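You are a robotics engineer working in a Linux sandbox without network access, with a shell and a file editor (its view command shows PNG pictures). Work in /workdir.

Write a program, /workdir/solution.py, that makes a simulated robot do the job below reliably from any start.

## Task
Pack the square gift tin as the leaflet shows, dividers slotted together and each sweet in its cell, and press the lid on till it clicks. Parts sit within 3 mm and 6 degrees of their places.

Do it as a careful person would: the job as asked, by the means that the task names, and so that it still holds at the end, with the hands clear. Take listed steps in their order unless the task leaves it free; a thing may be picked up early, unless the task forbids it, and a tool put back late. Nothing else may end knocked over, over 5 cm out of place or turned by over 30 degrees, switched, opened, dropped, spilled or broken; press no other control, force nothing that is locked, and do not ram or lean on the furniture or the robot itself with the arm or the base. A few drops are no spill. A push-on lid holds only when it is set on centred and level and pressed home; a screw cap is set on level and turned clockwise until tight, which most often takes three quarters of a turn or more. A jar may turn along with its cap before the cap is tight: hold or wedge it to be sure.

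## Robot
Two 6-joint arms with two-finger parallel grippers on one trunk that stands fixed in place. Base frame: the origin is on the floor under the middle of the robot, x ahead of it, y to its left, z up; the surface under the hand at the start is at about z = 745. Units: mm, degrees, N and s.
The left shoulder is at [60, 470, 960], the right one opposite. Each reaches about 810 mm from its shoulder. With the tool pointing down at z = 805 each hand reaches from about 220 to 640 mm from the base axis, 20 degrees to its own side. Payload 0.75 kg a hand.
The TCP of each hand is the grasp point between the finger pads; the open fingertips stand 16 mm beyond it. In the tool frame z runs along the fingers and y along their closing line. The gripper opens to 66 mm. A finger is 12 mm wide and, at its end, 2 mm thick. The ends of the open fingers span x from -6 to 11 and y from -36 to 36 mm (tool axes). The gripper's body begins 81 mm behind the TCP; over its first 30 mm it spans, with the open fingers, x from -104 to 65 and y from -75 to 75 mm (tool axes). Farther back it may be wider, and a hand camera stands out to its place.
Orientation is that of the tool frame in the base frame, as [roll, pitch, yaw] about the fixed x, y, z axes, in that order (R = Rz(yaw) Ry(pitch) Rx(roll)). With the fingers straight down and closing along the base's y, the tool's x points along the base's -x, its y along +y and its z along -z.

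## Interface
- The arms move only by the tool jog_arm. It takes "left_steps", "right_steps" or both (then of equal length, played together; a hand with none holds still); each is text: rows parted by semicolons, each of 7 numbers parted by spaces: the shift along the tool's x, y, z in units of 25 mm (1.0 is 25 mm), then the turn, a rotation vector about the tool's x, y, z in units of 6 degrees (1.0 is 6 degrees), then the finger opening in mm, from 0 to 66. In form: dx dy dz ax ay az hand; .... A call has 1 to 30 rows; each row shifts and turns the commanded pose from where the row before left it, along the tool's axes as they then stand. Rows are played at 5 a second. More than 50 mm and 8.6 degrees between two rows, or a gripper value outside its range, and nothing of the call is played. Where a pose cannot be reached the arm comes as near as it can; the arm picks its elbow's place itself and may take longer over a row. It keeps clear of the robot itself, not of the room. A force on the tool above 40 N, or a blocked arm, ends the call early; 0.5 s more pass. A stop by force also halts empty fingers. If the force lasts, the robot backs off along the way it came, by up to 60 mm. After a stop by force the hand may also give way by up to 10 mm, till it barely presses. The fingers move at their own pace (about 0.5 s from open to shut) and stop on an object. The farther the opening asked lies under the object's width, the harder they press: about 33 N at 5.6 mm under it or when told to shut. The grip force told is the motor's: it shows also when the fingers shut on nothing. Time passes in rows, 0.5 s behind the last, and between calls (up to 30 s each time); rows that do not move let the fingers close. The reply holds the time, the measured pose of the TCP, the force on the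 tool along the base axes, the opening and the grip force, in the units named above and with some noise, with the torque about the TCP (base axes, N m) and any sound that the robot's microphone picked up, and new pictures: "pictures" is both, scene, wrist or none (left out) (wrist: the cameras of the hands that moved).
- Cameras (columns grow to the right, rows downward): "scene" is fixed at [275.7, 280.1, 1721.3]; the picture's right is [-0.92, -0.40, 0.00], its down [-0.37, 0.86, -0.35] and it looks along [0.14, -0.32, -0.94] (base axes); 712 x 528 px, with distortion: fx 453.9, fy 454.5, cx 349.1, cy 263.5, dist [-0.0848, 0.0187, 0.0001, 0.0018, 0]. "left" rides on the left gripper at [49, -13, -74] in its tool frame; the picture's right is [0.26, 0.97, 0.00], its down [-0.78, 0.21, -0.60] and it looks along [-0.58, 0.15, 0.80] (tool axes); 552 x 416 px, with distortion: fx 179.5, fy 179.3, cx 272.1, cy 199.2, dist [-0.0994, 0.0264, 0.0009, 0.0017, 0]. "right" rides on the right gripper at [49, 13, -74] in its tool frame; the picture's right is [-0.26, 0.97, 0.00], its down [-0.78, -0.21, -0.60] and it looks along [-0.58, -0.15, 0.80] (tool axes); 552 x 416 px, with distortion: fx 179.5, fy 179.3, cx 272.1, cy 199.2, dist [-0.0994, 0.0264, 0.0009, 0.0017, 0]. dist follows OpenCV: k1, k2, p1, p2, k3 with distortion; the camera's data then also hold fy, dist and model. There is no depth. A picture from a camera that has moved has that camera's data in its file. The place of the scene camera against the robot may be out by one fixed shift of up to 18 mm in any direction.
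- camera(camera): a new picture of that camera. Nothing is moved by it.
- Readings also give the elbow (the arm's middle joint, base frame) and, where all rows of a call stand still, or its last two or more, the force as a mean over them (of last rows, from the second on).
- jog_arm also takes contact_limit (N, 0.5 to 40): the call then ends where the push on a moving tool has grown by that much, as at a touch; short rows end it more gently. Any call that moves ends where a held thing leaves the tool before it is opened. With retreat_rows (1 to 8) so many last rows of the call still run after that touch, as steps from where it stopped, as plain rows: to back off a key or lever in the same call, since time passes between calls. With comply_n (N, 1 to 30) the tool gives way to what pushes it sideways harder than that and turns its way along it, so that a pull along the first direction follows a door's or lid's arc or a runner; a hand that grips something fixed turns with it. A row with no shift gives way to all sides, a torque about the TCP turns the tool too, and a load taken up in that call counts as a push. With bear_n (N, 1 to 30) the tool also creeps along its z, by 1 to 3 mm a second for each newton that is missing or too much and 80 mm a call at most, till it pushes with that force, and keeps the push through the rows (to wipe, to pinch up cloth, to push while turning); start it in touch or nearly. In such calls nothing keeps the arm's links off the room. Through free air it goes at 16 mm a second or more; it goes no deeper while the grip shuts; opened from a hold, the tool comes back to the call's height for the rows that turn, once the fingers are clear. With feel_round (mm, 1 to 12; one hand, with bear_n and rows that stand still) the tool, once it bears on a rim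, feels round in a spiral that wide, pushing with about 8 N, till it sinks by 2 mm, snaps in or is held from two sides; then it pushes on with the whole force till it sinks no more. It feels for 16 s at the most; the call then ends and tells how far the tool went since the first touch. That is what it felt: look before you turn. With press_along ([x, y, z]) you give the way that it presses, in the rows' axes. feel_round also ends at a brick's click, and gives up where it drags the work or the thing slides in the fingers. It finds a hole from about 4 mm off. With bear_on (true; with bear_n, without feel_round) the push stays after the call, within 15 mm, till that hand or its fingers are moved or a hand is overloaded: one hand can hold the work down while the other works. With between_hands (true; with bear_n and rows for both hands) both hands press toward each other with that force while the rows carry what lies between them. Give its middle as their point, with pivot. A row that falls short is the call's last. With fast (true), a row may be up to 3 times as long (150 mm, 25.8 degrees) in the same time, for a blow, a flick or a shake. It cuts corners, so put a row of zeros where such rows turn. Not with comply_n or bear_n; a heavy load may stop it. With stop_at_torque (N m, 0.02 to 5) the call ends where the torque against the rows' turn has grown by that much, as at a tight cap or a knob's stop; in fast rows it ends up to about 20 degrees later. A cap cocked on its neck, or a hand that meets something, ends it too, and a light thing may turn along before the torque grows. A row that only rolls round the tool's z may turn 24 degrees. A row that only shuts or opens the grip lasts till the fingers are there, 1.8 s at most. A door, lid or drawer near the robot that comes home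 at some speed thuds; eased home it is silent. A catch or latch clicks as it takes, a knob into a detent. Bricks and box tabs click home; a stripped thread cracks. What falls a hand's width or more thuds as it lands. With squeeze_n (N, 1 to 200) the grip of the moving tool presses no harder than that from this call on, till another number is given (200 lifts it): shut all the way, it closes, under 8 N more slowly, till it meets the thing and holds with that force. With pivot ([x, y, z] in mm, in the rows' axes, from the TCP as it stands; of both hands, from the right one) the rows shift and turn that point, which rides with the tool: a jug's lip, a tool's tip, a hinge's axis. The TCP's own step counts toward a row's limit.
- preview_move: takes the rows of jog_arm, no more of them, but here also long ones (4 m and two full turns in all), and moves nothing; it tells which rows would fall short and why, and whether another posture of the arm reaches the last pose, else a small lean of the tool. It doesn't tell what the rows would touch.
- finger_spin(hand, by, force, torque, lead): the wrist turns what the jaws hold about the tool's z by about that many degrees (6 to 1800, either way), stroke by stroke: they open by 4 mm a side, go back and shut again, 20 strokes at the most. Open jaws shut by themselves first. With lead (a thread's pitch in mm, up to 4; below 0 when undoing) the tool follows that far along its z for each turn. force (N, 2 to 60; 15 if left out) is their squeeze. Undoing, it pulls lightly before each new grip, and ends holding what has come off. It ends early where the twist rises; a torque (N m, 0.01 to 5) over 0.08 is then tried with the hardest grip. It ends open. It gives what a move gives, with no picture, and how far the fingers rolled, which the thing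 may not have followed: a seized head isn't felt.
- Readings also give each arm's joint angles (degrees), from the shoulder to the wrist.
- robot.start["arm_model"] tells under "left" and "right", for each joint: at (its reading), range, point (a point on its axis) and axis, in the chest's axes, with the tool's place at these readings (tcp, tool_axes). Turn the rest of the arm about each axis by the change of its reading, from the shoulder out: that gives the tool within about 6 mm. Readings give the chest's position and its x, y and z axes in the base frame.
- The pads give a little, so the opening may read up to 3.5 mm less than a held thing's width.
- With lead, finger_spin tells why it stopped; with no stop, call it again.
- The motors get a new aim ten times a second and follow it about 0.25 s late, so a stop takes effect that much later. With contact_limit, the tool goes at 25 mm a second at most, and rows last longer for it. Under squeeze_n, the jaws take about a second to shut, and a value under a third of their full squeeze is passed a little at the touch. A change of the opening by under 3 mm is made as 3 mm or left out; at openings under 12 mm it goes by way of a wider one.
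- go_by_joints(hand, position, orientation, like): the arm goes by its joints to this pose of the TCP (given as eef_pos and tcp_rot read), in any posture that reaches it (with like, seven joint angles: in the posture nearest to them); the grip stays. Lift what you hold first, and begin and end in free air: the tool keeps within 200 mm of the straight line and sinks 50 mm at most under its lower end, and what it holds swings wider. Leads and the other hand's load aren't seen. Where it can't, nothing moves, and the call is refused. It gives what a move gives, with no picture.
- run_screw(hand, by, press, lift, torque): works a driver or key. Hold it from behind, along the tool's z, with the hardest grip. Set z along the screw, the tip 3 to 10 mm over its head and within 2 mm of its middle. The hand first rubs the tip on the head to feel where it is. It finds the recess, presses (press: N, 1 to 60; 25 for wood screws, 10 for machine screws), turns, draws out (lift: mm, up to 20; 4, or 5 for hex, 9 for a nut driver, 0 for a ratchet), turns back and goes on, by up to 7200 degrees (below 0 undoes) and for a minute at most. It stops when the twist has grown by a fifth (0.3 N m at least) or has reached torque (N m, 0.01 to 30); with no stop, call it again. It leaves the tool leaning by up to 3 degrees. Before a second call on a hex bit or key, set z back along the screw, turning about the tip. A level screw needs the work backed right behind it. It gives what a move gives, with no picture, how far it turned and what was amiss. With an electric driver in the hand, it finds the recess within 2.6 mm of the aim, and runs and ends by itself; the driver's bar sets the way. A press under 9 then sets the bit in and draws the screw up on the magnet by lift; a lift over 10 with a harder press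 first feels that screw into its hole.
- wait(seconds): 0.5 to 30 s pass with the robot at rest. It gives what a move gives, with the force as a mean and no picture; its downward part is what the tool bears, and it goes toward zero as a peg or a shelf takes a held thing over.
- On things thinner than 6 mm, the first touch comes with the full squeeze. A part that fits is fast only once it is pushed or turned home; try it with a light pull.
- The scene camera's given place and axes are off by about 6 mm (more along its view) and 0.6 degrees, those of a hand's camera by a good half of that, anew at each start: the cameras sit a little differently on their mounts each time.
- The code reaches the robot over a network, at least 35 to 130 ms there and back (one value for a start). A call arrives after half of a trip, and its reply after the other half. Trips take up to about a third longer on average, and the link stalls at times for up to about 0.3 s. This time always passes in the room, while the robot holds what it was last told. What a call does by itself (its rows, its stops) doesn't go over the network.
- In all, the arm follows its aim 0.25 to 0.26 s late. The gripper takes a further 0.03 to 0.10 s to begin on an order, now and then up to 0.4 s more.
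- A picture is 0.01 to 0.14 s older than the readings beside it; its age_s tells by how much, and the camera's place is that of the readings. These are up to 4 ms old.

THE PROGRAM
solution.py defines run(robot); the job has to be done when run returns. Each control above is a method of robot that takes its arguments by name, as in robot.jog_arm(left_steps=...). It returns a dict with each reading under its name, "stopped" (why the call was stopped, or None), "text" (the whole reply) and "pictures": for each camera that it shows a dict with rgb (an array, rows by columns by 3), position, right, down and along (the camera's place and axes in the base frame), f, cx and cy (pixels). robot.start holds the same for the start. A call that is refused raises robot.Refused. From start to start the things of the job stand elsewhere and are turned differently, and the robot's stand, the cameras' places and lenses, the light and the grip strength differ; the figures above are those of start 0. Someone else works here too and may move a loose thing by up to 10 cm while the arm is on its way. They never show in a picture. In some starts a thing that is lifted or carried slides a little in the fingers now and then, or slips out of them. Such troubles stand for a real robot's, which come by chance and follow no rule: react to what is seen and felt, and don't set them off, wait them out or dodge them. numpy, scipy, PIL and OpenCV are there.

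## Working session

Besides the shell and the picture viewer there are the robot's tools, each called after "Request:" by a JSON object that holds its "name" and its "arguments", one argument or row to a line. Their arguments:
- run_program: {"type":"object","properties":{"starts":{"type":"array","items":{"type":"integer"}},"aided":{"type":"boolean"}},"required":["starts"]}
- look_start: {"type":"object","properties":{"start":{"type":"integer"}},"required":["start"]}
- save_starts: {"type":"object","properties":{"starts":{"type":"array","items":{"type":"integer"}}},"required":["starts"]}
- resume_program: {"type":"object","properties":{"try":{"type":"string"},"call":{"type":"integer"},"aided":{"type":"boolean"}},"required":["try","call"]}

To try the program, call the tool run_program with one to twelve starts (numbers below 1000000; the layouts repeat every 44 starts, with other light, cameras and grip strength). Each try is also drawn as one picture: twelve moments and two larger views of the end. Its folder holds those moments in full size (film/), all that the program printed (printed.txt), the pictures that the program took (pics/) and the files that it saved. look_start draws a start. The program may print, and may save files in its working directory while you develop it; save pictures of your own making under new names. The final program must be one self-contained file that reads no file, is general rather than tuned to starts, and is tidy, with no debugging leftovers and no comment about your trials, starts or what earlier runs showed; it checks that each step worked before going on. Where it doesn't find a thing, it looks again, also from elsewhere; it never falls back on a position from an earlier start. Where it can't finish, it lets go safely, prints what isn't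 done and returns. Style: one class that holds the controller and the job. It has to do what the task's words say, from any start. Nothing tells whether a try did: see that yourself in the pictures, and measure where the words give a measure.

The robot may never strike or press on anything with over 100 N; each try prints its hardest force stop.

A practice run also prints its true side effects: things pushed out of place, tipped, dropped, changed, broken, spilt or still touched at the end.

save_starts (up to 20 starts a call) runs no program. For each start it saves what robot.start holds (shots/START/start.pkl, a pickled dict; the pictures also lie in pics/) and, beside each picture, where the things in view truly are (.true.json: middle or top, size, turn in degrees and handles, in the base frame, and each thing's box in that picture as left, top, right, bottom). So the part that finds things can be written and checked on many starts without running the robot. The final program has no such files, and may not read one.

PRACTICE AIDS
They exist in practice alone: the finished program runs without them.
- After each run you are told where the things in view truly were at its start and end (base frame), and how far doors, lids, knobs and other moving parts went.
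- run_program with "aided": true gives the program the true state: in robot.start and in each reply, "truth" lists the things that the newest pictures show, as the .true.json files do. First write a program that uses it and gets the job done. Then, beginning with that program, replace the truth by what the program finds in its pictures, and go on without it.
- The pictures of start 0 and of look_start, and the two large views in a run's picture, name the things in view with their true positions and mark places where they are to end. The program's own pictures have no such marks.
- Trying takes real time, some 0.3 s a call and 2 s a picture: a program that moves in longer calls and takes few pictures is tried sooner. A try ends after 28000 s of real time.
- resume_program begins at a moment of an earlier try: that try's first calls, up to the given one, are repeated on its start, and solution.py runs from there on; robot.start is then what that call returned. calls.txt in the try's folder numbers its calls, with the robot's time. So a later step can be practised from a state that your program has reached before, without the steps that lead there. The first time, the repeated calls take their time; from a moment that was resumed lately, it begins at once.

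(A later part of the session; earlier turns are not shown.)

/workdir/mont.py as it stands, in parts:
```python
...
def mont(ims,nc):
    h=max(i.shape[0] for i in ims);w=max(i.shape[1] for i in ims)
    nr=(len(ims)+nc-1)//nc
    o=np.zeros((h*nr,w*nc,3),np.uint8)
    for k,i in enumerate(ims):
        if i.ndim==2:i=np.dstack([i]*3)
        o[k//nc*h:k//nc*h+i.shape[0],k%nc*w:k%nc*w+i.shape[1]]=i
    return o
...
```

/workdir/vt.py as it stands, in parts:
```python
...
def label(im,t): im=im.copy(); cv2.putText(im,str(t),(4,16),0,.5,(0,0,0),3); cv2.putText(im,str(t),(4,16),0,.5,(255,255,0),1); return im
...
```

View /workdir/runs/044_start233/film.png

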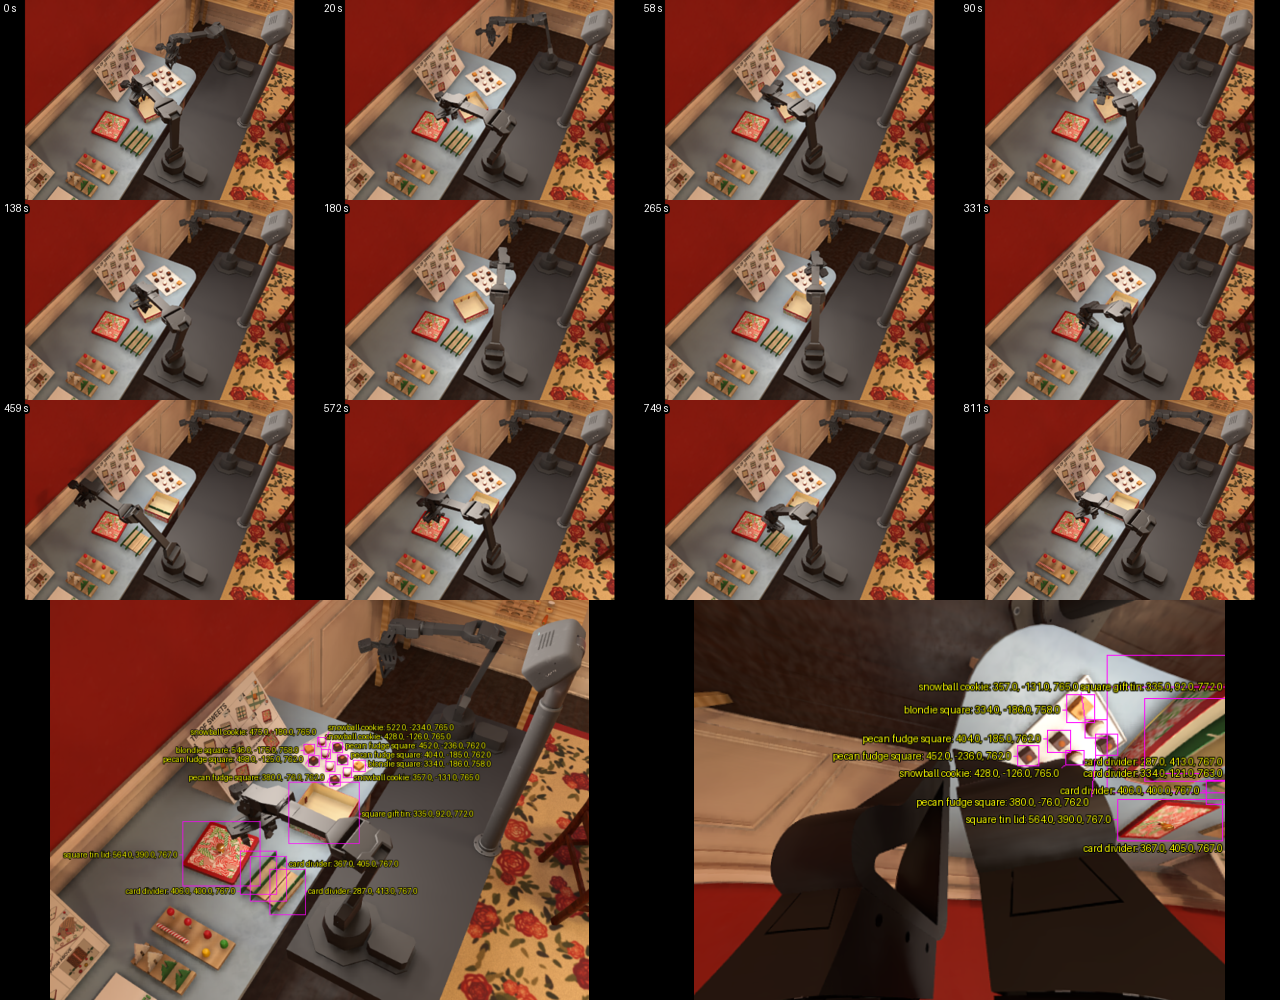

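```bash
cd /workdir && cat src/c_plan.py src/d_ctl.py
```

```text
# ---------------------------------------------------------------------------------- planning

# How each thing is held: height of the hold over its foot, how far the fingertips reach beyond the
# hold, its width there, how much wider the fingers come down, and the squeeze (soft food dents from 7 N on).
HOLDS = {"tin": SimpleNamespace(height=38.0, depth=0.0, width=2.5, room=16.0, squeeze=200),
         "lid": SimpleNamespace(height=36.0, depth=9.0, width=27.0, room=16.0, squeeze=200),
         "card": SimpleNamespace(height=14.0, depth=0.0, width=2.4, room=16.0, squeeze=200),
         "blondie": SimpleNamespace(height=9.5, depth=0.0, width=32.0, room=10.0, squeeze=3),
         "fudge": SimpleNamespace(height=13.0, depth=0.0, width=29.0, room=10.0, squeeze=3),
         "snowball": SimpleNamespace(height=16.0, depth=4.0, width=32.0, room=11.0, squeeze=3)}
LET_GO = 4.0                        # by so much the fingers open in a cell
FINGER_ENDS = corners((-1.3, 8.9, 0, 0.6, 15.7)), corners((-15.9, 17, 4.1, 19.1, -25))
HAND_BODY = corners((-28, 28, -75, 75, -81), (-104, 65, -26, 26, -81), (45, 60, -25, 25, -68),
                    (-112, 40, -26, 26, -145), (-45, 45, -45, 45, -220))
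HAND = np.r_[HAND_BODY, corners((-6, 11, -20, 20, 16))]
DIRECTIONS = np.array([(turn("z", around) @ turn("y", slant))[:3, 2]
                       for around in range(0, 360, 15) for slant in range(30, 151, 20)])


def clearance(points, others):
    """The width of the gap between two convex clouds of points."""
    return ((points @ DIRECTIONS.T).min(0) - (others @ DIRECTIONS.T).max(0)).max()


def reachable(side, pose):
    wrist = pose[:3, 3] - WRIST * pose[:3, 2]
    if not 230 < np.linalg.norm(wrist - shoulder(side)) < REACH or pose[0, 3] < NEAREST:
        return False
    q = joints_for(side, pose)
    return abs(q[3]) < 95 and 16 < q[4] < 118 and abs(q[5]) < 155


def within_reach(side, pose, bend=22):
    """The pose, leaned outward about the fingertips as far as it takes to keep the elbow so far bent."""
    tip = carry(pose, TIP)
    pivot = shift(*tip) @ turn("z", bearing(side, tip))
    for lean in range(0, 40, 2):
        leaned = pivot @ turn("y", -lean) @ inverse(pivot) @ pose
        if joints_for(side, leaned)[2] > bend:
            break
    return leaned


def lookout(side, x, y, way):
    """A tool pose whose camera sees that spot of the table from so far, clear of the fingers."""
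    outward = bearing(side, (x, y))
    for lean in range(-4, 60, 4):
        pose = shift(x, y, TABLE) @ turn("z", outward) @ turn("y", 180 - lean) @ shift(0.14 * way - 49, 0, 74 - way)
        pose = shift(z=max(0, CLEAR - carry(pose, TIP)[2])) @ pose
        if reachable(side, pose):
            return pose
    return None


def viewpoints(side, camera, mount, things, other=None):
    """Tool poses from which the shut hand's camera measures these things well, best first.

    Each thing is (kind, pose, doubt, solids that hide it, solids that look like it). The poses
    keep clear of the leaflet and of the other hand, if that is given as a cloud of points.
    """
    random = np.random.default_rng(1)
    middle = things[0][1][:3, 3] * (1, 1, 0) + (0, 0, TABLE + TIN_TOP)
    found = []
    for _ in range(9000):
        swing, lean, spin, way, across, up = random.uniform((-70, 0, -150, 160, -42, 12), (70, 44, 150, 330, 42, 40))
        tool = turn("z", bearing(side, middle) + swing) @ turn("y", 180 - lean) @ turn("z", spin)
        sight = tool @ mount @ turn("x", up) @ turn("y", across)
        tool = shift(*middle - carry(sight, (0, 0, way))) @ tool
        hand = carry(tool, HAND)
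        if hand[:, 2].min() < CLEAR or hand[:, 0].max() > max(590, middle[0] + 130) or not reachable(side, tool):
            continue
        if other is not None and (clearance(hand, other) < 45 or SIGN[side] * (hand - other.mean(0))[:, 1].mean() < 60):
            continue
        view = SimpleNamespace(**{**vars(camera), "pose": tool @ mount, "hands": gripper(tool, 0)})
        worth = 0.0
        for kind, pose, doubt, solids, alike in things:
            edges = visible_edges(view, kind, pose, solids, alike)
            motion = np.concatenate([np.zeros((1, 6))] + [part.motion for part in edges])
            worth += np.linalg.slogdet(motion.T @ motion + np.diag(1 / np.square(doubt)))[1] + 2 * math.log(len(motion))
        found.append((worth, tool))
        if len(found) == 300:
            break
    if not found:
        raise RuntimeError(f"the {side} hand has no place to look from")
    return [tool for _, tool in sorted(found, key=lambda item: -item[0])]


def varied(side, poses, count, known):
    """Picks the poses whose joint angles differ most from each other and from the known ones."""
    joints = np.array([joints_for(side, pose) for pose in poses])
    weights, chosen, known = (2, 1, 1, 1, 1, 0.5), [], list(known)
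    for _ in range(count):
        index = distance.cdist(joints * weights, np.array(known) * weights).min(1).argmax() if known else 0
        known.append(joints[index])
        chosen.append(poses[index])
    return chosen


def fingers_at(tool, gap, z):
    """The corners (x, y) of the fingers at a height."""
    low, high = (np.concatenate([carry(frame, end) for frame in finger_frames(tool, gap)]) for end in FINGER_ENDS)
    return (low + (high - low) * ((z - low[:, 2:]) / (high - low)[:, 2:]))[:, :2]


def finger_room(tool, gap):
    """Least distance of the fingers from the rim and from the dividers, which give a little; in the tin's frame."""
    cell = CELL * np.round(carry(tool, TIP)[:2] / CELL)
    return min(TIN_IN - np.abs(fingers_at(tool, gap, TIN_TOP)).max(),
               SLOT - np.abs(fingers_at(tool, gap, GRID_TOP) - cell).max())


def cover(kind):
    """How far the fingertips reach down over a thing that they hold."""
    return (KNOB_TOP if kind == "lid" else SIZE[kind][2]) - HOLDS[kind].height + HOLDS[kind].depth


def headroom(kind):
    """How high the foot of a carried thing stays; a divider may tip in the fingers."""
    return TABLE + TIN_TOP + (30.0 if kind == "card" else 16.0)


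def grips(kind):
    """Ways to hold a thing: a cost, and the tool's pose in the thing's frame."""
    hold = HOLDS[kind]
    spots = {"tin": [((x / 40) ** 2, shift(x, y)) for x in (-50, -25, 0, 25, 50) for y in (-91.2, 91.2)],
             "lid": [(0, turn("z", yaw)) for yaw in range(0, 90, 15)],
             "card": [(0, shift()), (15, shift(-48))]}.get(kind, [(0, shift())])
    for (cost, spot), lean in itertools.product(spots, range(-20, 33 if kind == "card" else 41, 4)):
        yield cost + (lean / 10) ** 2, spot @ shift(z=hold.height) @ pointing_down(0, lean) @ shift(z=hold.depth)


def inside(pose, tin, height=math.inf):
    """Whether a pose lies within the tin's walls and under that height."""
    return np.all(np.abs(carry(inverse(tin), pose[:3, 3])) < (TIN_IN, TIN_IN, height))


def in_cell(kind, pose, tin):
    return kind in SWEETS and inside(pose, tin)


def stances(kind, pose, tin):
    """The turns in which a symmetric thing may be taken or put; in a cell it may be tipped off the wall."""
    rolls = (0, -3, 3, -6, 6) if in_cell(kind, pose, tin) and apart(pose, tin) > SLOT else (0,)
    return [SimpleNamespace(angle=angle, cost=(roll / 6) ** 2, pose=turn("z", angle) @ tipped(kind, roll))
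            for angle in range(0, 360, PERIOD[kind]) for roll in rolls]


def tipped(kind, roll):
    """A thing rolled about its middle and raised to stand on its lower edge."""
    _, width, height = np.divide(SIZE[kind], 2)
    return shift(z=height + width * abs(math.sin(math.radians(roll)))) @ turn("x", roll) @ shift(z=-height)


def strain(side, kind, pose, grip, tin):
    """What it costs a hand to hold a thing at this pose, infinite where it cannot."""
    tool = pose @ grip
    if not (reachable(side, tool) and reachable(side, shift(z=max(20, headroom(kind) - pose[2, 3])) @ tool)):
        return math.inf
    near_tin = apart(pose, tin) < 230 and kind != "lid"
    if carry(tool, HAND_BODY)[:, 2].min() < TABLE + (TIN_TOP + 4 if near_tin else 30):
        return math.inf
    q = joints_for(side, tool)
    cost = (q[5] / 110) ** 4 + (q[3] / 70) ** 2 + 4 * (30 / q[2]) ** 3 + 8 / q[4]
    if in_cell(kind, pose, tin):
        room = finger_room(inverse(tin) @ tool, HOLDS[kind].width + LET_GO)
        cost += math.inf if room < -2.5 else 0.6 * max(0, 4 - room) ** 2
    return cost


def plan(side, kind, source, target, tin):
    """The easiest way for a hand to take a thing from one pose to another; its cost is infinite if there is none.

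    The tin has to end in the very heading asked for, and the fudge should, for its pecan's sake.
    """
    takes, puts = stances(kind, source, tin), stances(kind, target, tin)
    change = np.subtract.outer([take.angle for take in takes], [put.angle for put in puts])
    fine = np.where(change % {"tin": 360, "fudge": 180}.get(kind, 1), math.inf if kind == "tin" else 40, 0)
    best = SimpleNamespace(cost=math.inf)
    for cost, grip in sorted(grips(kind), key=lambda item: item[0]):
        if cost > best.cost:
            break
        first = [take.cost + strain(side, kind, source @ take.pose, grip, tin) for take in takes]
        if min(first) == math.inf:
            continue
        last = [put.cost + strain(side, kind, target @ put.pose, grip, tin) for put in puts]
        costs = cost + np.add.outer(first, last) + fine
        if costs.min() < best.cost:
            i, j = np.unravel_index(costs.argmin(), costs.shape)
            best = SimpleNamespace(side=side, cost=costs.min(), grip=grip, take=takes[i].pose, put=puts[j].pose)
    return best


def route(kind, source, place, tin, empty_cells):
    """The first leg of the easiest way to a place in the tin: direct, or to an empty cell for a new grip."""
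    def leg(side, start, stop):
        return SimpleNamespace(**vars(plan(side, kind, start, tin @ stop, tin)), stop=stop)

    ways = [leg(side, source, place) for side in OTHER]
    if kind in SWEETS and min(way.cost for way in ways) > 13:
        for cell, angle in itertools.product(empty_cells, (0, 90) if kind == "fudge" else (0,)):
            way = leg(RIGHT, source, cell @ turn("z", angle))
            way.cost += 6 + min(leg(side, tin @ way.stop, place).cost for side in OTHER)
            ways.append(way)
    return min(ways, key=lambda way: way.cost)


def border(pose, length, width):
    """Points all round a rectangle."""
    x, y = np.linspace(-length / 2, length / 2, 20), np.linspace(-width / 2, width / 2, 20)
    return carry(pose, [(a, b, 0) for a, b in [*itertools.product(x, y[[0, -1]]), *itertools.product(x[[0, -1]], y)]])


def slides(tin, first, obstacles, edge_x):
    """Ways to slide the tin round the obstacles, each as its waypoints; those whose end serves both arms best first.

    The leaflet stands behind the tin's first place, so the tin goes aside from there only as it comes nearer.
    """
    def lack_of_room(pose):
        sides = np.abs(carry(inverse(pose), obstacles)[:, :2]).max(1).min(initial=500) - TIN_OUT
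        nearer, aside = (np.linspace(first[:2, 3], tin[:2, 3], 5) - pose[:2, 3]).T
        return max(0, 14 - sides, max(edge_x, NEAREST) + 72 - pose[0, 3], min(0.3 * abs(aside) - 0.5 * nearer) - 8)

    def cost(pose):
        left, right = (math.hypot(*(pose[:3, 3] - shoulder(side))[:2]) for side in (LEFT, RIGHT))
        overhang = edge_x - carry(pose, corners((-TIN_OUT, TIN_OUT, -TIN_OUT, TIN_OUT, 0)))[:, 0].min()
        return ((max(0, left - 560) / 16) ** 2 + (max(0, right - 520) / 36) ** 2 + max(0, overhang + 5) / 8
                + (wrap(yaw_of(pose), 90) / 20) ** 2)

    def waypoints(path):
        direct = [blend(path[0], path[-1], part) for part in np.linspace(0, 1, len(path))]
        if sum(map(lack_of_room, direct)) < sum(map(lack_of_room, path)) + 3:
            return path[-1:]
        return waypoints(path[:len(path) // 2 + 1]) + waypoints(path[len(path) // 2:])

    flat, square_up = level(tin, TABLE), -wrap(yaw_of(tin), 90)
    grid = KDTree(list(itertools.product(range(-260, 101, 10), range(-200, 201, 10), range(0, 51, 10))))
    spots = [shift(x, y) @ flat @ turn("z", square_up * part / 50) for x, y, part in grid.data]
    lacks, start = np.array([lack_of_room(spot) for spot in spots]), grid.query((0, 0, 0))[1]
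    steps = grid.sparse_distance_matrix(grid, 18).multiply(np.exp(lacks / 4) / 150)
    efforts, before = dijkstra(steps, indices=start, return_predecessors=True)
    for end in np.argsort(efforts + lacks + np.exp(lacks / 4) + [cost(spot) for spot in spots]):
        path = [end]
        while path[0] != start:
            path.insert(0, before[path[0]])
        yield waypoints([spots[index] for index in path])


def explain(sightings, mounts):
    """The joint offsets, camera mounts and places of the tin that agree best with the sightings.

    A sighting holds what one hand's camera saw of its own fingers (stay None) or of the tin during
    one of its stays at one place. Those that the others contradict are left out.
    """
    places = {seen.stay: level(seen.pose, TABLE) for seen in sightings if seen.stay is not None}
    doubt = np.array([1, 1, 1, 2.5, 2.5, 2.5, 3.5, 3.5, 3.5, 0.35, 0.35, 0.35])
    used = list(sightings)

    def model(x):
        hands = dict(zip(mounts, x[:24].reshape(2, 12) * doubt))
        return SimpleNamespace(used=used, offset={side: part[:6] for side, part in hands.items()},
                               mount={side: mounts[side] @ twist(part[6:]) for side, part in hands.items()},
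                               tin={stay: places[stay] @ shift(a, b) @ turn("z", c)
                                    for stay, (a, b, c) in zip(places, x[24:].reshape(-1, 3))})

    def errors(x):
        now, parts = model(x), [x[:24], x[24:] / 100]
        for seen in used:
            pose = now.mount[seen.side] @ seen.from_camera
            if seen.stay is not None:
                pose = inverse(now.tin[seen.stay]) @ tool_pose(seen.side, seen.joints + now.offset[seen.side]) @ pose
            parts.append(seen.weight @ untwist(pose))
        return np.concatenate(parts)

    while True:
        solution = least_squares(errors, np.zeros(24 + 3 * len(places)), method="lm", ftol=1e-4)
        misfits = np.sum(solution.fun[len(solution.x):].reshape(-1, 6) ** 2, 1)
        if misfits.max(initial=0) < 45:
            return model(solution.x)
        del used[misfits.argmax()]


# ----------------------------------------------------------------------------------- the job

# The leaflet's steps: what goes in, and its places in the tin.
LEAFLET = [("card", [shift(0, y, TIN_FLOOR) for y in (SLOT, -SLOT)]),
           ("card", [shift(x, 0, TIN_FLOOR) @ turn("z", 90) for x in (SLOT, -SLOT)]),
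           ("blondie", [shift(z=TIN_FLOOR)]),
           ("blondie", [shift(z=TIN_FLOOR + SIZE["blondie"][2])]),
           ("fudge", [shift(x, y, TIN_FLOOR) for x in (CELL, -CELL) for y in (CELL, -CELL)]),
           ("snowball", [shift(x, y, TIN_FLOOR) for x, y in ((CELL, 0), (0, CELL), (-CELL, 0), (0, -CELL))]),
           ("lid", [shift(z=LID_HOME)])]
STEPS = [(kind, place) for kind, places in LEAFLET for place in places]
LIMITS = 2.0, 2.2, 2.5              # how far off its place a thing may be at its first check, and at later ones

# Spots (x, y, distance) from which each hand looks over its half of the table.
SURVEY = {LEFT: [(400, 300, 330), (620, 300, 380), (300, 340, 330), (420, 170, 280), (420, 440, 280), (290, 220, 280),
                 (290, 440, 280), (520, 380, 300), (620, 120, 340), (700, 450, 340)],
          RIGHT: [(470, -250, 360), (340, -260, 300), (400, -130, 280), (540, -170, 280), (560, -340, 280),
                  (430, -380, 280), (300, -380, 280), (290, -130, 280), (640, -200, 280)]}


def loose_thing(kind, pose, merit=1.0, notched=0.0):
    """A thing that is still to be moved: how well it was seen and, of a divider, how clearly its slots face up."""
    return SimpleNamespace(kind=kind, pose=pose, merit=merit, notched=notched, inspected=False)


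class TinPacker:
    """Drives both arms, keeps track of the things on the table and does the job."""

    def __init__(self, robot):
        self.robot, self.reply = robot, robot.start
        self.arms = {}
        for side in (LEFT, RIGHT):
            read, camera = self.read(side), make_view(robot.camera(camera=side)["pictures"][side])
            mount = inverse(read) @ camera.pose
            self.arms[side] = SimpleNamespace(aim=read, goal=read, lost_aim=True, opening=min(self.gap(side), 66),
                                              trim=np.zeros(6), offset=np.zeros(6), camera=camera,
                                              given_mount=mount, mount=mount, load=None, hold=None, source=None)
        self.sightings, self.stay, self.model = [], 0, None
        self.tin, self.tin_lost, self.spot = None, True, None
        self.tray, self.vacant, self.obstacles, self.edge = None, None, None, 240.0
        self.loose, self.packed, self.way = [], [], None
        self.heard = ""

    # ------------------------------------------------------------------------------ the arms

    def read(self, side):
        pose = shift(*self.reply[side + "_eef_pos"])
        pose[:3, :3] = Rotation.from_euler("xyz", self.reply[side + "_tcp_rot"], degrees=True).as_matrix()
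        return pose

    def gap(self, side):
        return float(self.reply[side + "_finger_gap"])

    def joints(self, side):
        return joints_for(side, self.read(side)) + self.arms[side].offset

    def tool(self, side):
        """Where the tool truly is, as far as the calibration knows."""
        return tool_pose(side, self.joints(side))

    def command(self, side, q, lead=0.0):
        """The pose to ask for so that the arm comes to rest at the true joint angles q."""
        arm = self.arms[side]
        return tool_pose(side, q - arm.offset - sag(q) + arm.trim + lead)

    def jump(self, side, pose):
        """Goes to a pose in free air by an absolute order, after which the arm's aim is known."""
        arm = self.arms[side]
        aim = self.command(side, joints_for(side, pose))
        angles = Rotation.from_matrix(aim[:3, :3]).as_euler("xyz", degrees=True)
        self.reply = self.robot.go_by_joints(hand=side, position=aim[:3, 3].tolist(), orientation=angles.tolist())
        arm.aim, arm.goal, arm.lost_aim = aim, pose, False

    def play(self, side, aims, **options):
        """Plays commanded poses as rows; raises if the robot ends the call early."""
        arm = self.arms[side]
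        for first in range(0, len(aims), 30):
            rows = []
            for aim in aims[first:first + 30]:
                step = untwist(inverse(arm.aim) @ aim) / (25, 25, 25, 6, 6, 6)
                rows.append(" ".join(f"{value:.5f}" for value in (*step, arm.opening)))
                arm.aim = aim
            self.reply = self.robot.jog_arm(**{side + "_steps": "; ".join(rows)}, **options)
            self.heard += str(self.reply.get("heard", ""))
            reason = self.reply["stopped"] or next((key for key in self.reply if "out of reach" in key), None)
            if reason:
                arm.aim, arm.goal, arm.lost_aim = self.command(side, self.joints(side)), self.tool(side), True
                raise RuntimeError(f"the {side} arm's move ended early ({reason})")

    def move(self, side, pose, step=20.0, straight=True, learn=0.12):
        """Moves the fingertips along a line (or by the joints, at an even height), leading the friction."""
        arm = self.arms[side]
        start, end = self.joints(side), joints_for(side, pose)
        if end[2] < 12:
            raise RuntimeError(f"the {side} arm does not reach that far")
        first, last = carry(self.tool(side), TIP), carry(pose, TIP)
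        for count in itertools.count(1):
            path = [tool_pose(side, q) for q in np.linspace(start, end, count + 1)]
            path = [shift(*(tip - carry(way, TIP)) * (straight, straight, 1)) @ way
                    for way, tip in zip(path, np.linspace(first, last, count + 1))]
            steps = np.array([untwist(inverse(a) @ b) for a, b in zip(path, path[1:])]).reshape(-1, 2, 3)
            if np.all(np.linalg.norm(steps, axis=2) < (step, min(6.0, step / 3))) or count > 150:
                break
        path = [joints_for(side, way) for way in path]
        aims, lead = [], np.zeros(6)
        for before, q in zip(path, path[1:]):
            lead = np.clip(lead + 8 * (q - before), -friction(q), friction(q))
            aims.append(self.command(side, q, lead))
        slack = np.linalg.norm(untwist(inverse(arm.aim) @ aims[0]).reshape(2, 3), axis=1)
        parts = math.ceil(max(slack / (48, 8.4)))
        aims = [blend(arm.aim, aims[0], k / parts) for k in range(1, parts)] + aims
        self.play(side, aims + [aims[-1]] * 2 + [self.command(side, end)])
        arm.goal = pose
        arm.trim = np.clip(arm.trim + learn * np.clip(end - self.joints(side), -1, 1), -2, 2)

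    def miss(self, side):
        """How far the fingertips are from their goal, along the base axes."""
        return carry(self.tool(side), TIP) - carry(self.arms[side].goal, TIP)

    def settle(self, side, pose, within=1.0, step=20.0):
        """Moves to a pose and corrects until the fingertips are there."""
        for attempt in range(8):
            self.move(side, pose, step, learn=0.3 if attempt else 0.12)
            if np.linalg.norm(self.miss(side) * (1, 1, 0.5)) < within + 0.06 * attempt:
                return

    def travel(self, side, pose):
        """Goes to a pose over everything on the table."""
        here = self.tool(side)
        rise, drop = (CLEAR - carry(end, TIP)[2] for end in (here, pose))
        if rise > 5:
            self.move(side, within_reach(side, shift(z=rise) @ here))
        if self.arms[side].lost_aim:
            self.jump(side, self.tool(side))
        self.move(side, within_reach(side, shift(z=drop) @ pose) if drop > 5 else pose, 36, straight=False)
        if drop > 5:
            self.move(side, pose)

    def set_fingers(self, side, opening):
        """Opens or shuts the fingers, no harder than what they hold can bear."""
        arm = self.arms[side]
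        if opening != arm.opening:
            arm.opening = float(np.clip(opening, 0, 66))
            squeeze = HOLDS[arm.load].squeeze if arm.load else 200
            self.play(side, [arm.aim] * (3 if squeeze == 200 else 7), squeeze_n=squeeze)

    def look(self, camera):
        """A new picture, placed by the calibration and with the hands marked as things in the way."""
        view = make_view(self.robot.camera(camera=camera)["pictures"][camera])
        if camera in self.arms:
            view.side, view.joints, view.tool = camera, joints_for(camera, self.read(camera)), self.tool(camera)
            view.pose = view.tool @ self.arms[camera].mount
        view.hands = [solid for side in self.arms for solid in gripper(self.tool(side), self.gap(side))]
        return view
```

```bash
cd /workdir && cat src/f_hand.py; cat src/z_dev.py; cat vt.py; ls runs/044_start233/pics/*.png | wc -l; tail -50 runs/044_start233/calls.txt | cut -c1-150
```

```text
    # ------------------------------------------------------------------------------- handling

    def holds(self, side):
        """Whether the fingers still stand as wide as their load."""
        arm = self.arms[side]
        if arm.load and not max(0.4, HOLDS[arm.load].width - 9) < self.gap(side) < HOLDS[arm.load].width + 7:
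            self.forget(arm.load)
            arm.load = None
        return bool(arm.load)

    def check_hold(self, side):
        kind = self.arms[side].load
        if not self.holds(side):
            raise RuntimeError(f"the {kind} is not in the fingers")

    def hover(self, way, thing):
        """Takes the open hand over a thing and looks at it."""
        height = cover(thing.kind) + (55 if thing.kind == "card" else 36)
        self.park(OTHER[way.side])
        self.set_fingers(way.side, 48)
        self.travel(way.side, within_reach(way.side, shift(z=height) @ thing.pose @ way.take @ way.grip))
        self.confirm(way.side, thing)

    def pick(self, way, thing):
        """Grips a thing, looking at it again on the way down."""
        side, arm, kind, planned = way.side, self.arms[way.side], thing.kind, thing.pose

        def source():
            return turned_like(thing.pose, planned, PERIOD[kind]) @ way.take

        self.hover(way, thing)
        self.set_fingers(side, HOLDS[kind].width + (6 if in_cell(kind, thing.pose, self.tin) else HOLDS[kind].room))
        self.settle(side, shift(z=cover(kind) + 7) @ source() @ way.grip, 1.5)
        if kind != "card":                  # too little of a divider shows from so close
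            self.confirm(side, thing)
        self.settle(side, source() @ way.grip, 1.0, 10)
        self.loose = [other for other in self.loose if other is not thing]
        arm.load, arm.source = kind, source()
        if kind in SWEETS and not in_cell(kind, thing.pose, self.tin):
            self.vacant = thing.pose
        self.set_fingers(side, 0)
        arm.hold = inverse(way.grip)        # the fingers centre and straighten what they shut on
        arm.hold[::2, 3] = (inverse(self.tool(side)) @ arm.source)[::2, 3]
        self.check_hold(side)

    def holding(self, side, pose, height=0.0):
        """The tool pose that puts the held thing so high above this pose in the tin."""
        return within_reach(side, self.tin @ shift(z=height) @ pose @ inverse(self.arms[side].hold), 20)

    def lift(self, side):
        """Raises the fingertips, and what they hold, over the tin's rim."""
        arm, here = self.arms[side], self.tool(side)
        rise = headroom(arm.load) - ((here @ arm.hold)[2, 3] if arm.load else carry(here, TIP)[2])
        if rise > 4:
            self.move(side, within_reach(side, shift(z=rise) @ here), 10)

    def bring(self, side, target):
        """Lifts the held thing and carries it over its place in the tin, first drawing it back from the leaflet."""
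        self.lift(side)
        self.check_hold(side)
        over = self.holding(side, target, headroom(self.arms[side].load) - TABLE - target[2, 3])
        if self.tool(side)[0, 3] > over[0, 3] + 150:
            self.move(side, shift(-110) @ self.tool(side))
        self.move(side, over, 24, straight=False)

    def release(self, side, more):
        """Opens the fingers by so much and draws them up."""
        self.set_fingers(side, self.gap(side) + more)
        self.arms[side].load = None
        self.lift(side)

    def watch(self, way, kind, doubt, heights):
        """Takes the free hand to where its camera sees a thing at these heights over its place in the tin."""
        side, arm = OTHER[way.side], self.arms[OTHER[way.side]]
        target, things = self.tin @ way.stop @ way.put, []
        for height in heights:
            pose = shift(z=height) @ target
            solids, alike = self.surroundings(kind, pose)
            things.append((kind, pose, doubt, solids + gripper(pose @ way.grip, HOLDS[kind].width), alike))
        things.append(("tin", self.tin, (3, 3, 0.3, 0.1, 0.1, 2),
                       gripper(things[0][1] @ way.grip, HOLDS[kind].width) + [placed(body(kind), things[0][1])], []))
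        x, y, z = SIZE[kind]
        other = np.r_[carry(way.grip, HAND), corners((-x / 2, x / 2, -y / 2, y / 2, z))]
        swept = [carry(level(target, z) @ turn("y", tilt), other)
                 for z in (target[2, 3], headroom(kind)) for tilt in (-5, 5)]
        poses = viewpoints(side, arm.camera, arm.mount, things, np.concatenate(swept))
        if self.arms[way.side].lost_aim or SIGN[side] * (self.tool(way.side) - self.tin)[1, 3] > TIN_OUT:
            self.lift(way.side)             # the working hand is in the way
            self.park(way.side)
        self.set_fingers(side, 0)
        self.travel(side, poses[0])

    def offset(self, kind, place, pose):
        """The twist by which a thing is off its place in the tin."""
        return untwist(inverse(self.tin @ place) @ turned_like(pose, self.tin @ place, PERIOD[kind]))

    def enter_card(self, way):
        """Gets a divider past the rim. It is barely shorter than the tin is wide, so one end goes in
        first and keeps pushing the wall while the other end follows."""
        side, watcher, target = way.side, OTHER[way.side], way.stop @ way.put
        end = -1 if way.grip[0, 2] >= 0 else 1

        def tilted(room, depth, tilt):
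            corner = shift(end * (TIN_IN - room), 0, TIN_TOP - TIN_FLOOR - depth) @ turn("y", end * tilt)
            return self.holding(side, target @ corner @ shift(-end * SIZE["card"][0] / 2))

        self.bring(side, target @ shift(-7 * end))
        self.follow(side, (5, 0.4, 2.5, 0.1, 4, 0.3), watcher)
        self.settle(side, tilted(8, 9, 7), 2, 8)
        before = self.tin @ target
        for room in (-2.5, -5.5, -8.5):
            self.move(side, tilted(room, 8, 5), 3, learn=0)
            self.look_at_tin(side)
            if end * (inverse(before) @ self.tin @ target)[0, 3] > 1.2:
                break
        pose = self.follow(side, (2, 0.3, 2, 0.1, 3, 0.3), watcher)
        self.arms[side].hold = self.arms[side].hold @ shift(-(inverse(self.tin @ target) @ pose)[0, 3])
        self.move(side, tilted(-4.5, 13, 1), 2, learn=0)

    def slot_card(self, way):
        """Lowers a divider into the guides, or into the slots of those that it crosses; anew if it catches."""
        side, watcher, target = way.side, OTHER[way.side], way.stop @ way.put

        def off():
            error = self.offset("card", target, self.follow(side, (0.3, 0.3, 2, 0.1, 3, 0.3), watcher))
            self.arms[side].hold = self.arms[side].hold @ shift(-error[0])      # the walls centre it
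            return error

        self.watch(way, "card", (4, 0.05, 2, 0.05, 4, 0.05), (50, 0))
        if not inside(self.tool(side) @ self.arms[side].hold, self.tin, GRID_TOP):
            self.enter_card(way)
        push, pushing = 4, False
        for _ in range(12):
            error = off()
            if error[2] < 2.2 and np.all(np.abs(error[1:]) < (2.5, 6, 5, 3, 1.5)):
                self.move(side, shift(z=-2) @ self.tool(side), learn=0)
                self.release(side, 12)
                return
            if TIN_FLOOR + error[2] + TIN_IN * abs(math.radians(error[4])) > TIN_TOP - 3:
                raise RuntimeError("the divider hangs on the rim")
            pushing = error[2] < (6 if pushing else 23)
            if pushing:
                self.move(side, self.holding(side, target, -push if error[2] > 1 else -2), 3, learn=0)
                push = min(push + 4, 20)
            else:
                self.settle(side, self.holding(side, target, 34), 0.9, 4)
                off()
                self.move(side, self.holding(side, target, 17), 3, learn=0)
        raise RuntimeError("the divider has not gone home")

    def set_sweet(self, way):
        """Lowers a sweet into its cell, but not so far that it drags one under it along, or that the
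        opening fingers wedge between the dividers and lift them."""
        side, target = way.side, way.stop @ way.put

        def wedged(tool):
            return np.ptp(fingers_at(inverse(self.tin) @ tool, self.gap(side) + LET_GO, GRID_TOP), 0).max() > CELL - 4.4

        self.park(OTHER[side])
        self.bring(side, target)
        self.follow(side, (3, 1, 2.5, 0.7, 0.7, 3))
        self.settle(side, self.holding(side, target, 42 - target[2, 3]), 2.5, 10)
        self.follow(side, (2, 1, 1.5, 0.5, 0.5, 3))
        least = 3.0 if way.stop[2, 3] > TIN_FLOOR + 1 else 0.8
        air = next(air for air in itertools.count(least, 0.5) if not wedged(self.holding(side, target, air - 1)))
        self.settle(side, self.holding(side, target, air + 4), 2, 8)
        for more in (0, 1.5, 3):
            self.settle(side, self.holding(side, target, air + more), 0.9, 3)
            if not wedged(self.tool(side)):
                break
        self.release(side, LET_GO)

    def lay_lid(self, way):
        """Lays the lid over the rim, and anew toward any side that stays up; gives the tool's pose there.

        The lid hides the tin from the hand that holds it, so the other looks whether the tin has moved.
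        """
        side, target, spread, known = way.side, way.stop @ way.put, (3, 3, 4, 3, 3, 3), self.tin
        self.watch(way, "lid", spread, (30,))
        self.look_at_tin(OTHER[side])
        self.tin, self.tin_lost = level(known if apart(known, self.tin) < 5 else self.tin, TABLE), True
        self.bring(side, target)
        self.follow(side, spread)
        nudge = np.zeros(2)
        for _ in range(6):
            self.settle(side, shift(*nudge) @ self.holding(side, target, 21), 2)
            self.follow(side, spread)
            seat = shift(*nudge) @ self.holding(side, target)
            self.settle(side, shift(z=17) @ seat, 0.8)
            self.move(side, shift(z=-2) @ seat, 3, learn=0)
            lid = self.follow(side, spread)
            if tilt_of(lid) < 1.6 and lid[2, 3] < TABLE + LID_HOME + 5:
                return seat
            nudge += np.clip(-45 * lid[:2, 2], -2.5, 2.5)
        raise RuntimeError("the lid does not go over the rim")

    def set_lid(self, way):
        """Sets the lid on centred and level, and presses harder and harder until it clicks."""
        side, self.heard = way.side, ""
        seat = self.lay_lid(way)
        inward = turn("z", bearing(side, seat[:3, 3]))
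        for depth in (18, 26, 34, 44, 54):
            self.move(side, shift(*carry(inward, (-0.35 * depth, 0, -depth))) @ seat, 3, learn=0)
            if "snap" in self.heard or "click" in self.heard:
                self.move(side, self.tool(side), learn=0)
                self.release(side, 20)
                return
        raise RuntimeError("the lid does not click")

    def set_down(self, side, pose):
        """Sets what the hand holds down outside the tin."""
        target = inverse(self.tin) @ pose
        self.park(OTHER[side])
        self.bring(side, target)
        self.settle(side, self.holding(side, target, 10), 0.8)
        self.move(side, self.holding(side, target), 3, learn=0)
        self.release(side, 10)

    def unstack(self, thing):
        """Takes the upper blondie back to the tray, to get at the one under it."""
        self.way = route(thing.kind, thing.pose, inverse(self.tin) @ self.vacant, self.tin, [])
        if self.way.cost == math.inf:
            raise RuntimeError("the tray is out of reach")
        self.pick(self.way, thing)
        self.set_down(self.way.side, self.vacant @ self.way.put)
        self.loose.append(loose_thing(thing.kind, self.vacant))


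# ---- dev harness
import pickle, time, traceback, os
np.set_printoptions(suppress=True, linewidth=200, precision=2)
LOG = open("log.txt", "w")
def log(*a):
    print(*a, file=LOG, flush=True)
class Spy:
    def __init__(s, r): s.r = r; s.start = r.start; s.Refused = r.Refused; s.n = 0; s.truth = r.start.get("truth")
    def __getattr__(s, name):
        def f(**k):
            s.n += 1
            r = getattr(s.r, name)(**k)
            if r.get("truth"): s.truth = r["truth"]
            extra = {a: b for a, b in r.items() if a not in s.start and a != "truth" and name != "camera" and "mean" not in a and "allow a turn" not in a}
            if extra or r.get("stopped"): log("   #%d" % s.n, name, str(extra)[:300], r.get("stopped") or "")
            return r
        return f
class Dev(TinPacker):
    views = []
    def look(s, camera):
        v = super().look(camera)
        d = dict(vars(v)); d["rgb"] = v.rgb.astype(np.uint8); d["truth"] = s.robot.truth; d["call"] = s.robot.n
        d["tag"] = "/".join(f.name for f in traceback.extract_stack()[-4:-1]); d["gap"] = s.gap(camera) if v.side else 0; d["fits"] = v.fits = []
        v.number = len(s.views); s.views.append(d); return v
    plays = []
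    def play(s, side, aims, **k):
        q0 = joints_for(side, s.read(side)); a0 = joints_for(side, s.arms[side].aim); t0 = s.reply["time"]
        super().play(side, aims, **k)
        s.plays.append(dict(n=s.robot.n, side=side, q0=q0, a0=a0, aims=np.array([joints_for(side, a) for a in aims]), q1=joints_for(side, s.read(side)), load=s.arms[side].load, F=s.reply[side + "_wrist_force"], T=s.reply[side + "_wrist_torque"], dt=s.reply["time"] - t0))
    def move(s, side, pose, *a, **k):
        super().move(side, pose, *a, **k)
        log("      #%d move" % s.robot.n, side[0], carry(pose, TIP).round(1), "miss", s.miss(side).round(1), "trim", s.arms[side].trim, "F", s.reply[side + "_wrist_force"], "gap", s.gap(side))
    def set_fingers(s, side, *a, **k):
        super().set_fingers(side, *a, **k); log("      #%d fingers" % s.robot.n, side[0], a, k, s.gap(side), s.reply[side + "_grip_force"])
    def learn(s, view, seen, stay):
        super().learn(view, seen, stay); a = s.arms[view.side]
        log("   learn", view.side, "stay", stay, "out", len(s.sightings) - len(s.model.used), a.offset, untwist(inverse(a.given_mount) @ a.mount))
    def sight_tin(s, *a):
        r = super().sight_tin(*a); log("  calibrated", a, "guides %.1f" % r, s.tin[:3, 3], "%.1f" % yaw_of(s.tin)); return r
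    def take_stock(s, *a):
        super().take_stock(*a); log("  stock", [(t.kind, t.pose[:2, 3].round().tolist(), round(yaw_of(t.pose)), round(float(t.merit), 2)) for t in s.loose if t.kind in a[1]])
    def draw_tin(s):
        t = s.tin; super().draw_tin()
        if t is not s.tin: log("  drew tin", t[:2, 3], "%.1f" % yaw_of(t), "->", s.tin[:2, 3], "%.1f" % yaw_of(s.tin), "edge", s.edge)
    def snap(s, tag):
        n = s.robot.n + getattr(s, "base", 0); log("SNAP", n, tag, "t %.0f" % s.reply["time"])
        pickle.dump({k: v for k, v in vars(s).items() if k not in ("robot", "reply")}, open("snap%d.pkl" % n, "wb"))
    def restore(s, run, n):
        vars(s).update(pickle.load(open("/workdir/runs/%s/snap%d.pkl" % (run, n), "rb"))); s.base = n
    def pack(s, kind, place):
        s.snap((kind, place[:3, 3])); super().pack(kind, place)
    def recover(s, trouble):
        log("TROUBLE", trouble); print("#%d" % s.robot.n, end=" "); super().recover(trouble)
    def follow(s, side, *a):
        p = super().follow(side, *a); r = inverse(s.tin) @ p
        log("   follow", s.arms[side].load, "in tin", r[:3, 3], Rotation.from_matrix(r[:3, :3]).as_euler("xyz", degrees=True), "tip", carry(inverse(s.arms[side].hold), TIP)); return p
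    def offset(s, kind, place, pose):
        r = super().offset(kind, place, pose); log("  OFFSET", kind, place[:3, 3], r); return r
    def pick(s, r, thing):
        kind, pose = thing.kind, thing.pose
        log("  PICK", r.side, kind, pose[:2, 3].round(), getattr(r, "stop", pose)[:2, 3].round(), "cost %.1f lean %.0f roll %.0f %.0f" % (r.cost, -np.degrees(np.arcsin(r.grip[2, 0])), np.degrees(np.arcsin(r.take[2, 1])), np.degrees(np.arcsin(r.put[2, 1]))), "yaw %.0f turn %.0f" % (yaw_of(pose @ r.take), yaw_of(r.put @ inverse(r.take))), "notch %.2f" % thing.notched)
        super().pick(r, thing)
_fit = fit
def fit(kind, guess, views, *a, **k):
    r = _fit(kind, guess, views, *a, **k)
    log("    fit", kind, [v.number for v in views], "at", r.pose[:3, 3].round(1), "%.1f" % yaw_of(r.pose), "d", untwist(inverse(guess) @ r.pose).round(1), "n %d %.2f" % (r.count, r.share))
    for v in views: v.fits.append((kind, inverse(v.pose) @ r.pose, inverse(v.pose) @ guess))
    return r
def run(robot):
    t = time.time(); job = Dev(Spy(robot))
    try: main(job)
    except Exception: traceback.print_exc(); log(traceback.format_exc())
    finally:
        pickle.dump(job.views, open("views.pkl", "wb")); pickle.dump(job.plays, open("plays.pkl", "wb"))
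        print("calls", job.robot.n, "sim %.0f real %.0f" % (job.reply["time"], time.time() - t))
def main(job): job.run()
from dv import *
import json,time
exec(open('src/a_geo.py').read()+open('src/b_vis.py').read())
NM={'gift':'tin','lid':'lid','divider':'card','fudge':'fudge','snow':'snowball','blond':'blondie'}
def truths(things):
    out={}
    for t in things:
        k=[v for a,v in NM.items() if a in t['name']]
        if k: out.setdefault(k[0],[]).append(shift(*t['centre'][:2],t['foot_top_z'][0])@turn('z',t['yaw']))
    return out
def truth(s): return truths(json.load(open(f'shots/{s}/pics/000_scene.true.json'))['things'])
def calviews(s,tags):
    CAL=pickle.load(open('cal5.pkl','rb')); out=[]
    for e in pics(f'runs/006_start{s}'):
        if e['tag'] in tags:
            h=e['cam']; v=make_view(e['pic']); c=CAL[s,h]; M=np.eye(4); M[:3,3],M[:3,:3]=c['m']; sg=-1 if h=='left' else 1
            q=joints_for(h,v.pose@inverse(M))+c['x'][:6]*[sg,1,1,sg,1,sg]; M[:3,3],M[:3,:3]=c['true']; v.tool=tool_pose(h,q); v.raw=v.pose; v.pose=v.tool@M
            v.gap=e['read'][h+'_finger_gap']; v.hands=gripper(v.tool,v.gap); v.side=h; out.append(v)
    return out
def draw(v,items,sc=2,mask=False,solids=()):
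    im=cv2.resize(v.rgb[:,:,::-1].astype(np.uint8),None,fx=sc,fy=sc,interpolation=cv2.INTER_CUBIC)
    if mask:
        h,w=v.rgb.shape[:2]; g=np.stack(np.meshgrid(np.arange(w),np.arange(h)),-1).reshape(-1,1,2).astype(float)
        K=np.array([[v.focal[0],0,v.centre[0]],[0,v.focal[1],v.centre[1]],[0,0,1]]); u=cv2.undistortPoints(g,K,np.array(v.dist))[:,0]
        m=blocked(v.pose[:3,3],carry(v.pose,np.c_[u,np.ones(len(u))]*300),v.hands).reshape(h,w).astype(np.uint8)
        cv2.drawContours(im,cv2.findContours(cv2.resize(m,None,fx=sc,fy=sc),cv2.RETR_LIST,cv2.CHAIN_APPROX_NONE)[0],-1,(0,255,0),1)
    for it in items:
        k,p=it[:2]; col=it[2] if len(it)>2 else (255,255,0)
        for e in EDGES[k](carry(inverse(p),v.pose[:3,3])):
            X=carry(p,e[1]); X=X[~blocked(v.pose[:3,3],X,[*v.hands,*solids] if k!='finger' else [])]
            for u in project(v,X):
                if abs(u).max()<2000: cv2.circle(im,tuple(np.round(((u+.5)*sc-.5)*16).astype(int).tolist()),14,col,-1,cv2.LINE_AA,4)
    return im
def around(v,im,P,sc,r=60):
    u=((project(v,np.array(P)))*sc).astype(int); r=int(r*sc); im=np.pad(im,((r,r),(r,r),(0,0))); u=np.clip(u,0,np.array(im.shape[1::-1])-2*r)
    return im[u[1]:u[1]+2*r,u[0]:u[0]+2*r]

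def rect(v,pose,xr,yr,res=4,grid=10):
    xs=np.arange(xr[0],xr[1],1/res);ys=np.arange(yr[1],yr[0],-1/res)
    G=np.stack(np.meshgrid(xs,ys,[0]),-1)[:,:,0]
    im=cv2.remap(v.rgb,project(v,carry(pose,G)).astype(np.float32),None,cv2.INTER_CUBIC).clip(0,255).astype(np.uint8)[:,:,::-1].copy()
    if grid:
        for x in range(-300,300,grid):
            for y in range(-300,300,grid):
                cv2.circle(im,(int(round((x-xr[0])*res)),int(round((yr[1]-y)*res))),2 if x==0 or y==0 else 1,(255,255,0),-1)
    return im

def load(run):
    V=[SimpleNamespace(**d) for d in pickle.load(open(f'runs/{run}/views.pkl','rb'))]
    for i,v in enumerate(V): v.rgb=v.rgb.astype(np.float32); v.number=i
    return V
def bgr(v,sc=1): return cv2.resize(v.rgb[:,:,::-1].astype(np.uint8),None,fx=sc,fy=sc,interpolation=cv2.INTER_AREA if sc<1 else cv2.INTER_CUBIC)
def label(im,t): im=im.copy(); cv2.putText(im,str(t),(4,16),0,.5,(0,0,0),3); cv2.putText(im,str(t),(4,16),0,.5,(255,255,0),1); return im
S8=[1, 6, 11, 15, 18, 19, 20, 26, 2, 13, 27, 30]
def shown(v,sc=1,mask=False,guess=False,kinds=None):
    it=[(k,v.pose@g,(255,0,255)) for k,p,g in v.fits if guess and (not kinds or k in kinds)]+[(k,v.pose@p) for k,p,g in v.fits if not kinds or k in kinds]
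    return label(draw(v,it,sc,mask),'%d #%d %s'%(v.number,v.call,v.tag))
135
307 714.2 s camera
308 718.2 s jog_arm
309 718.3 s camera
310 722.3 s jog_arm
311 722.4 s camera
312 726.7 s jog_arm
313 726.8 s camera
314 731.3 s jog_arm
315 731.4 s camera
316 734.5 s jog_arm
317 739.0 s jog_arm
318 740.6 s jog_arm
319 740.7 s camera
320 742.1 s jog_arm
321 743.8 s jog_arm
322 745.2 s jog_arm
323 745.3 s camera
324 747.0 s wait
325 748.6 s jog_arm
326 750.0 s jog_arm
327 753.6 s jog_arm
328 753.8 s camera
329 757.6 s jog_arm
330 757.7 s camera
331 762.5 s jog_arm
332 762.6 s camera
333 766.6 s jog_arm
334 766.7 s camera
335 771.0 s jog_arm
336 771.1 s camera
337 775.5 s jog_arm
338 775.6 s camera
339 779.6 s jog_arm
340 779.7 s camera
341 783.7 s jog_arm
342 783.8 s camera
343 787.9 s jog_arm
344 788.0 s camera
345 792.5 s jog_arm
346 792.6 s camera
347 795.5 s jog_arm
348 799.9 s jog_arm
349 801.3 s jog_arm
350 801.5 s camera
351 802.9 s jog_arm
352 804.5 s jog_arm
353 805.9 s jog_arm
354 806.1 s camera
355 807.5 s jog_arm
356 811.1 s jog_arm
```

```bash
cd /workdir && cat > /tmp/a.py <<'E'
from vt import *
import glob,os
ims=[]
for n in (328,330,332,334,336,338,340,342,350,354):
    p=glob.glob('runs/044_start233/pics/%03d_*.png'%n)[0]
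    ims.append(label(cv2.imread(p),n))
cv2.imwrite('v/a.png',mont(ims,3))
E
PYTHONPATH=.:$PYTHONPATH python /tmp/a.py; (python chk.py 044 > /tmp/chk044.txt 2>&1 &) ; sleep 1; cp v/a.png v/b.png
```

```text
Traceback (most recent call last):
  File "/tmp/a.py", line 5, in <module>
    p=glob.glob('runs/044_start233/pics/%03d_*.png'%n)[0]
      ~~~~~~~~~~~~~~~~~~~~~~~~~~~~~~~~~~~~~~~~~~~~~~~~^^^
IndexError: list index out of range
```

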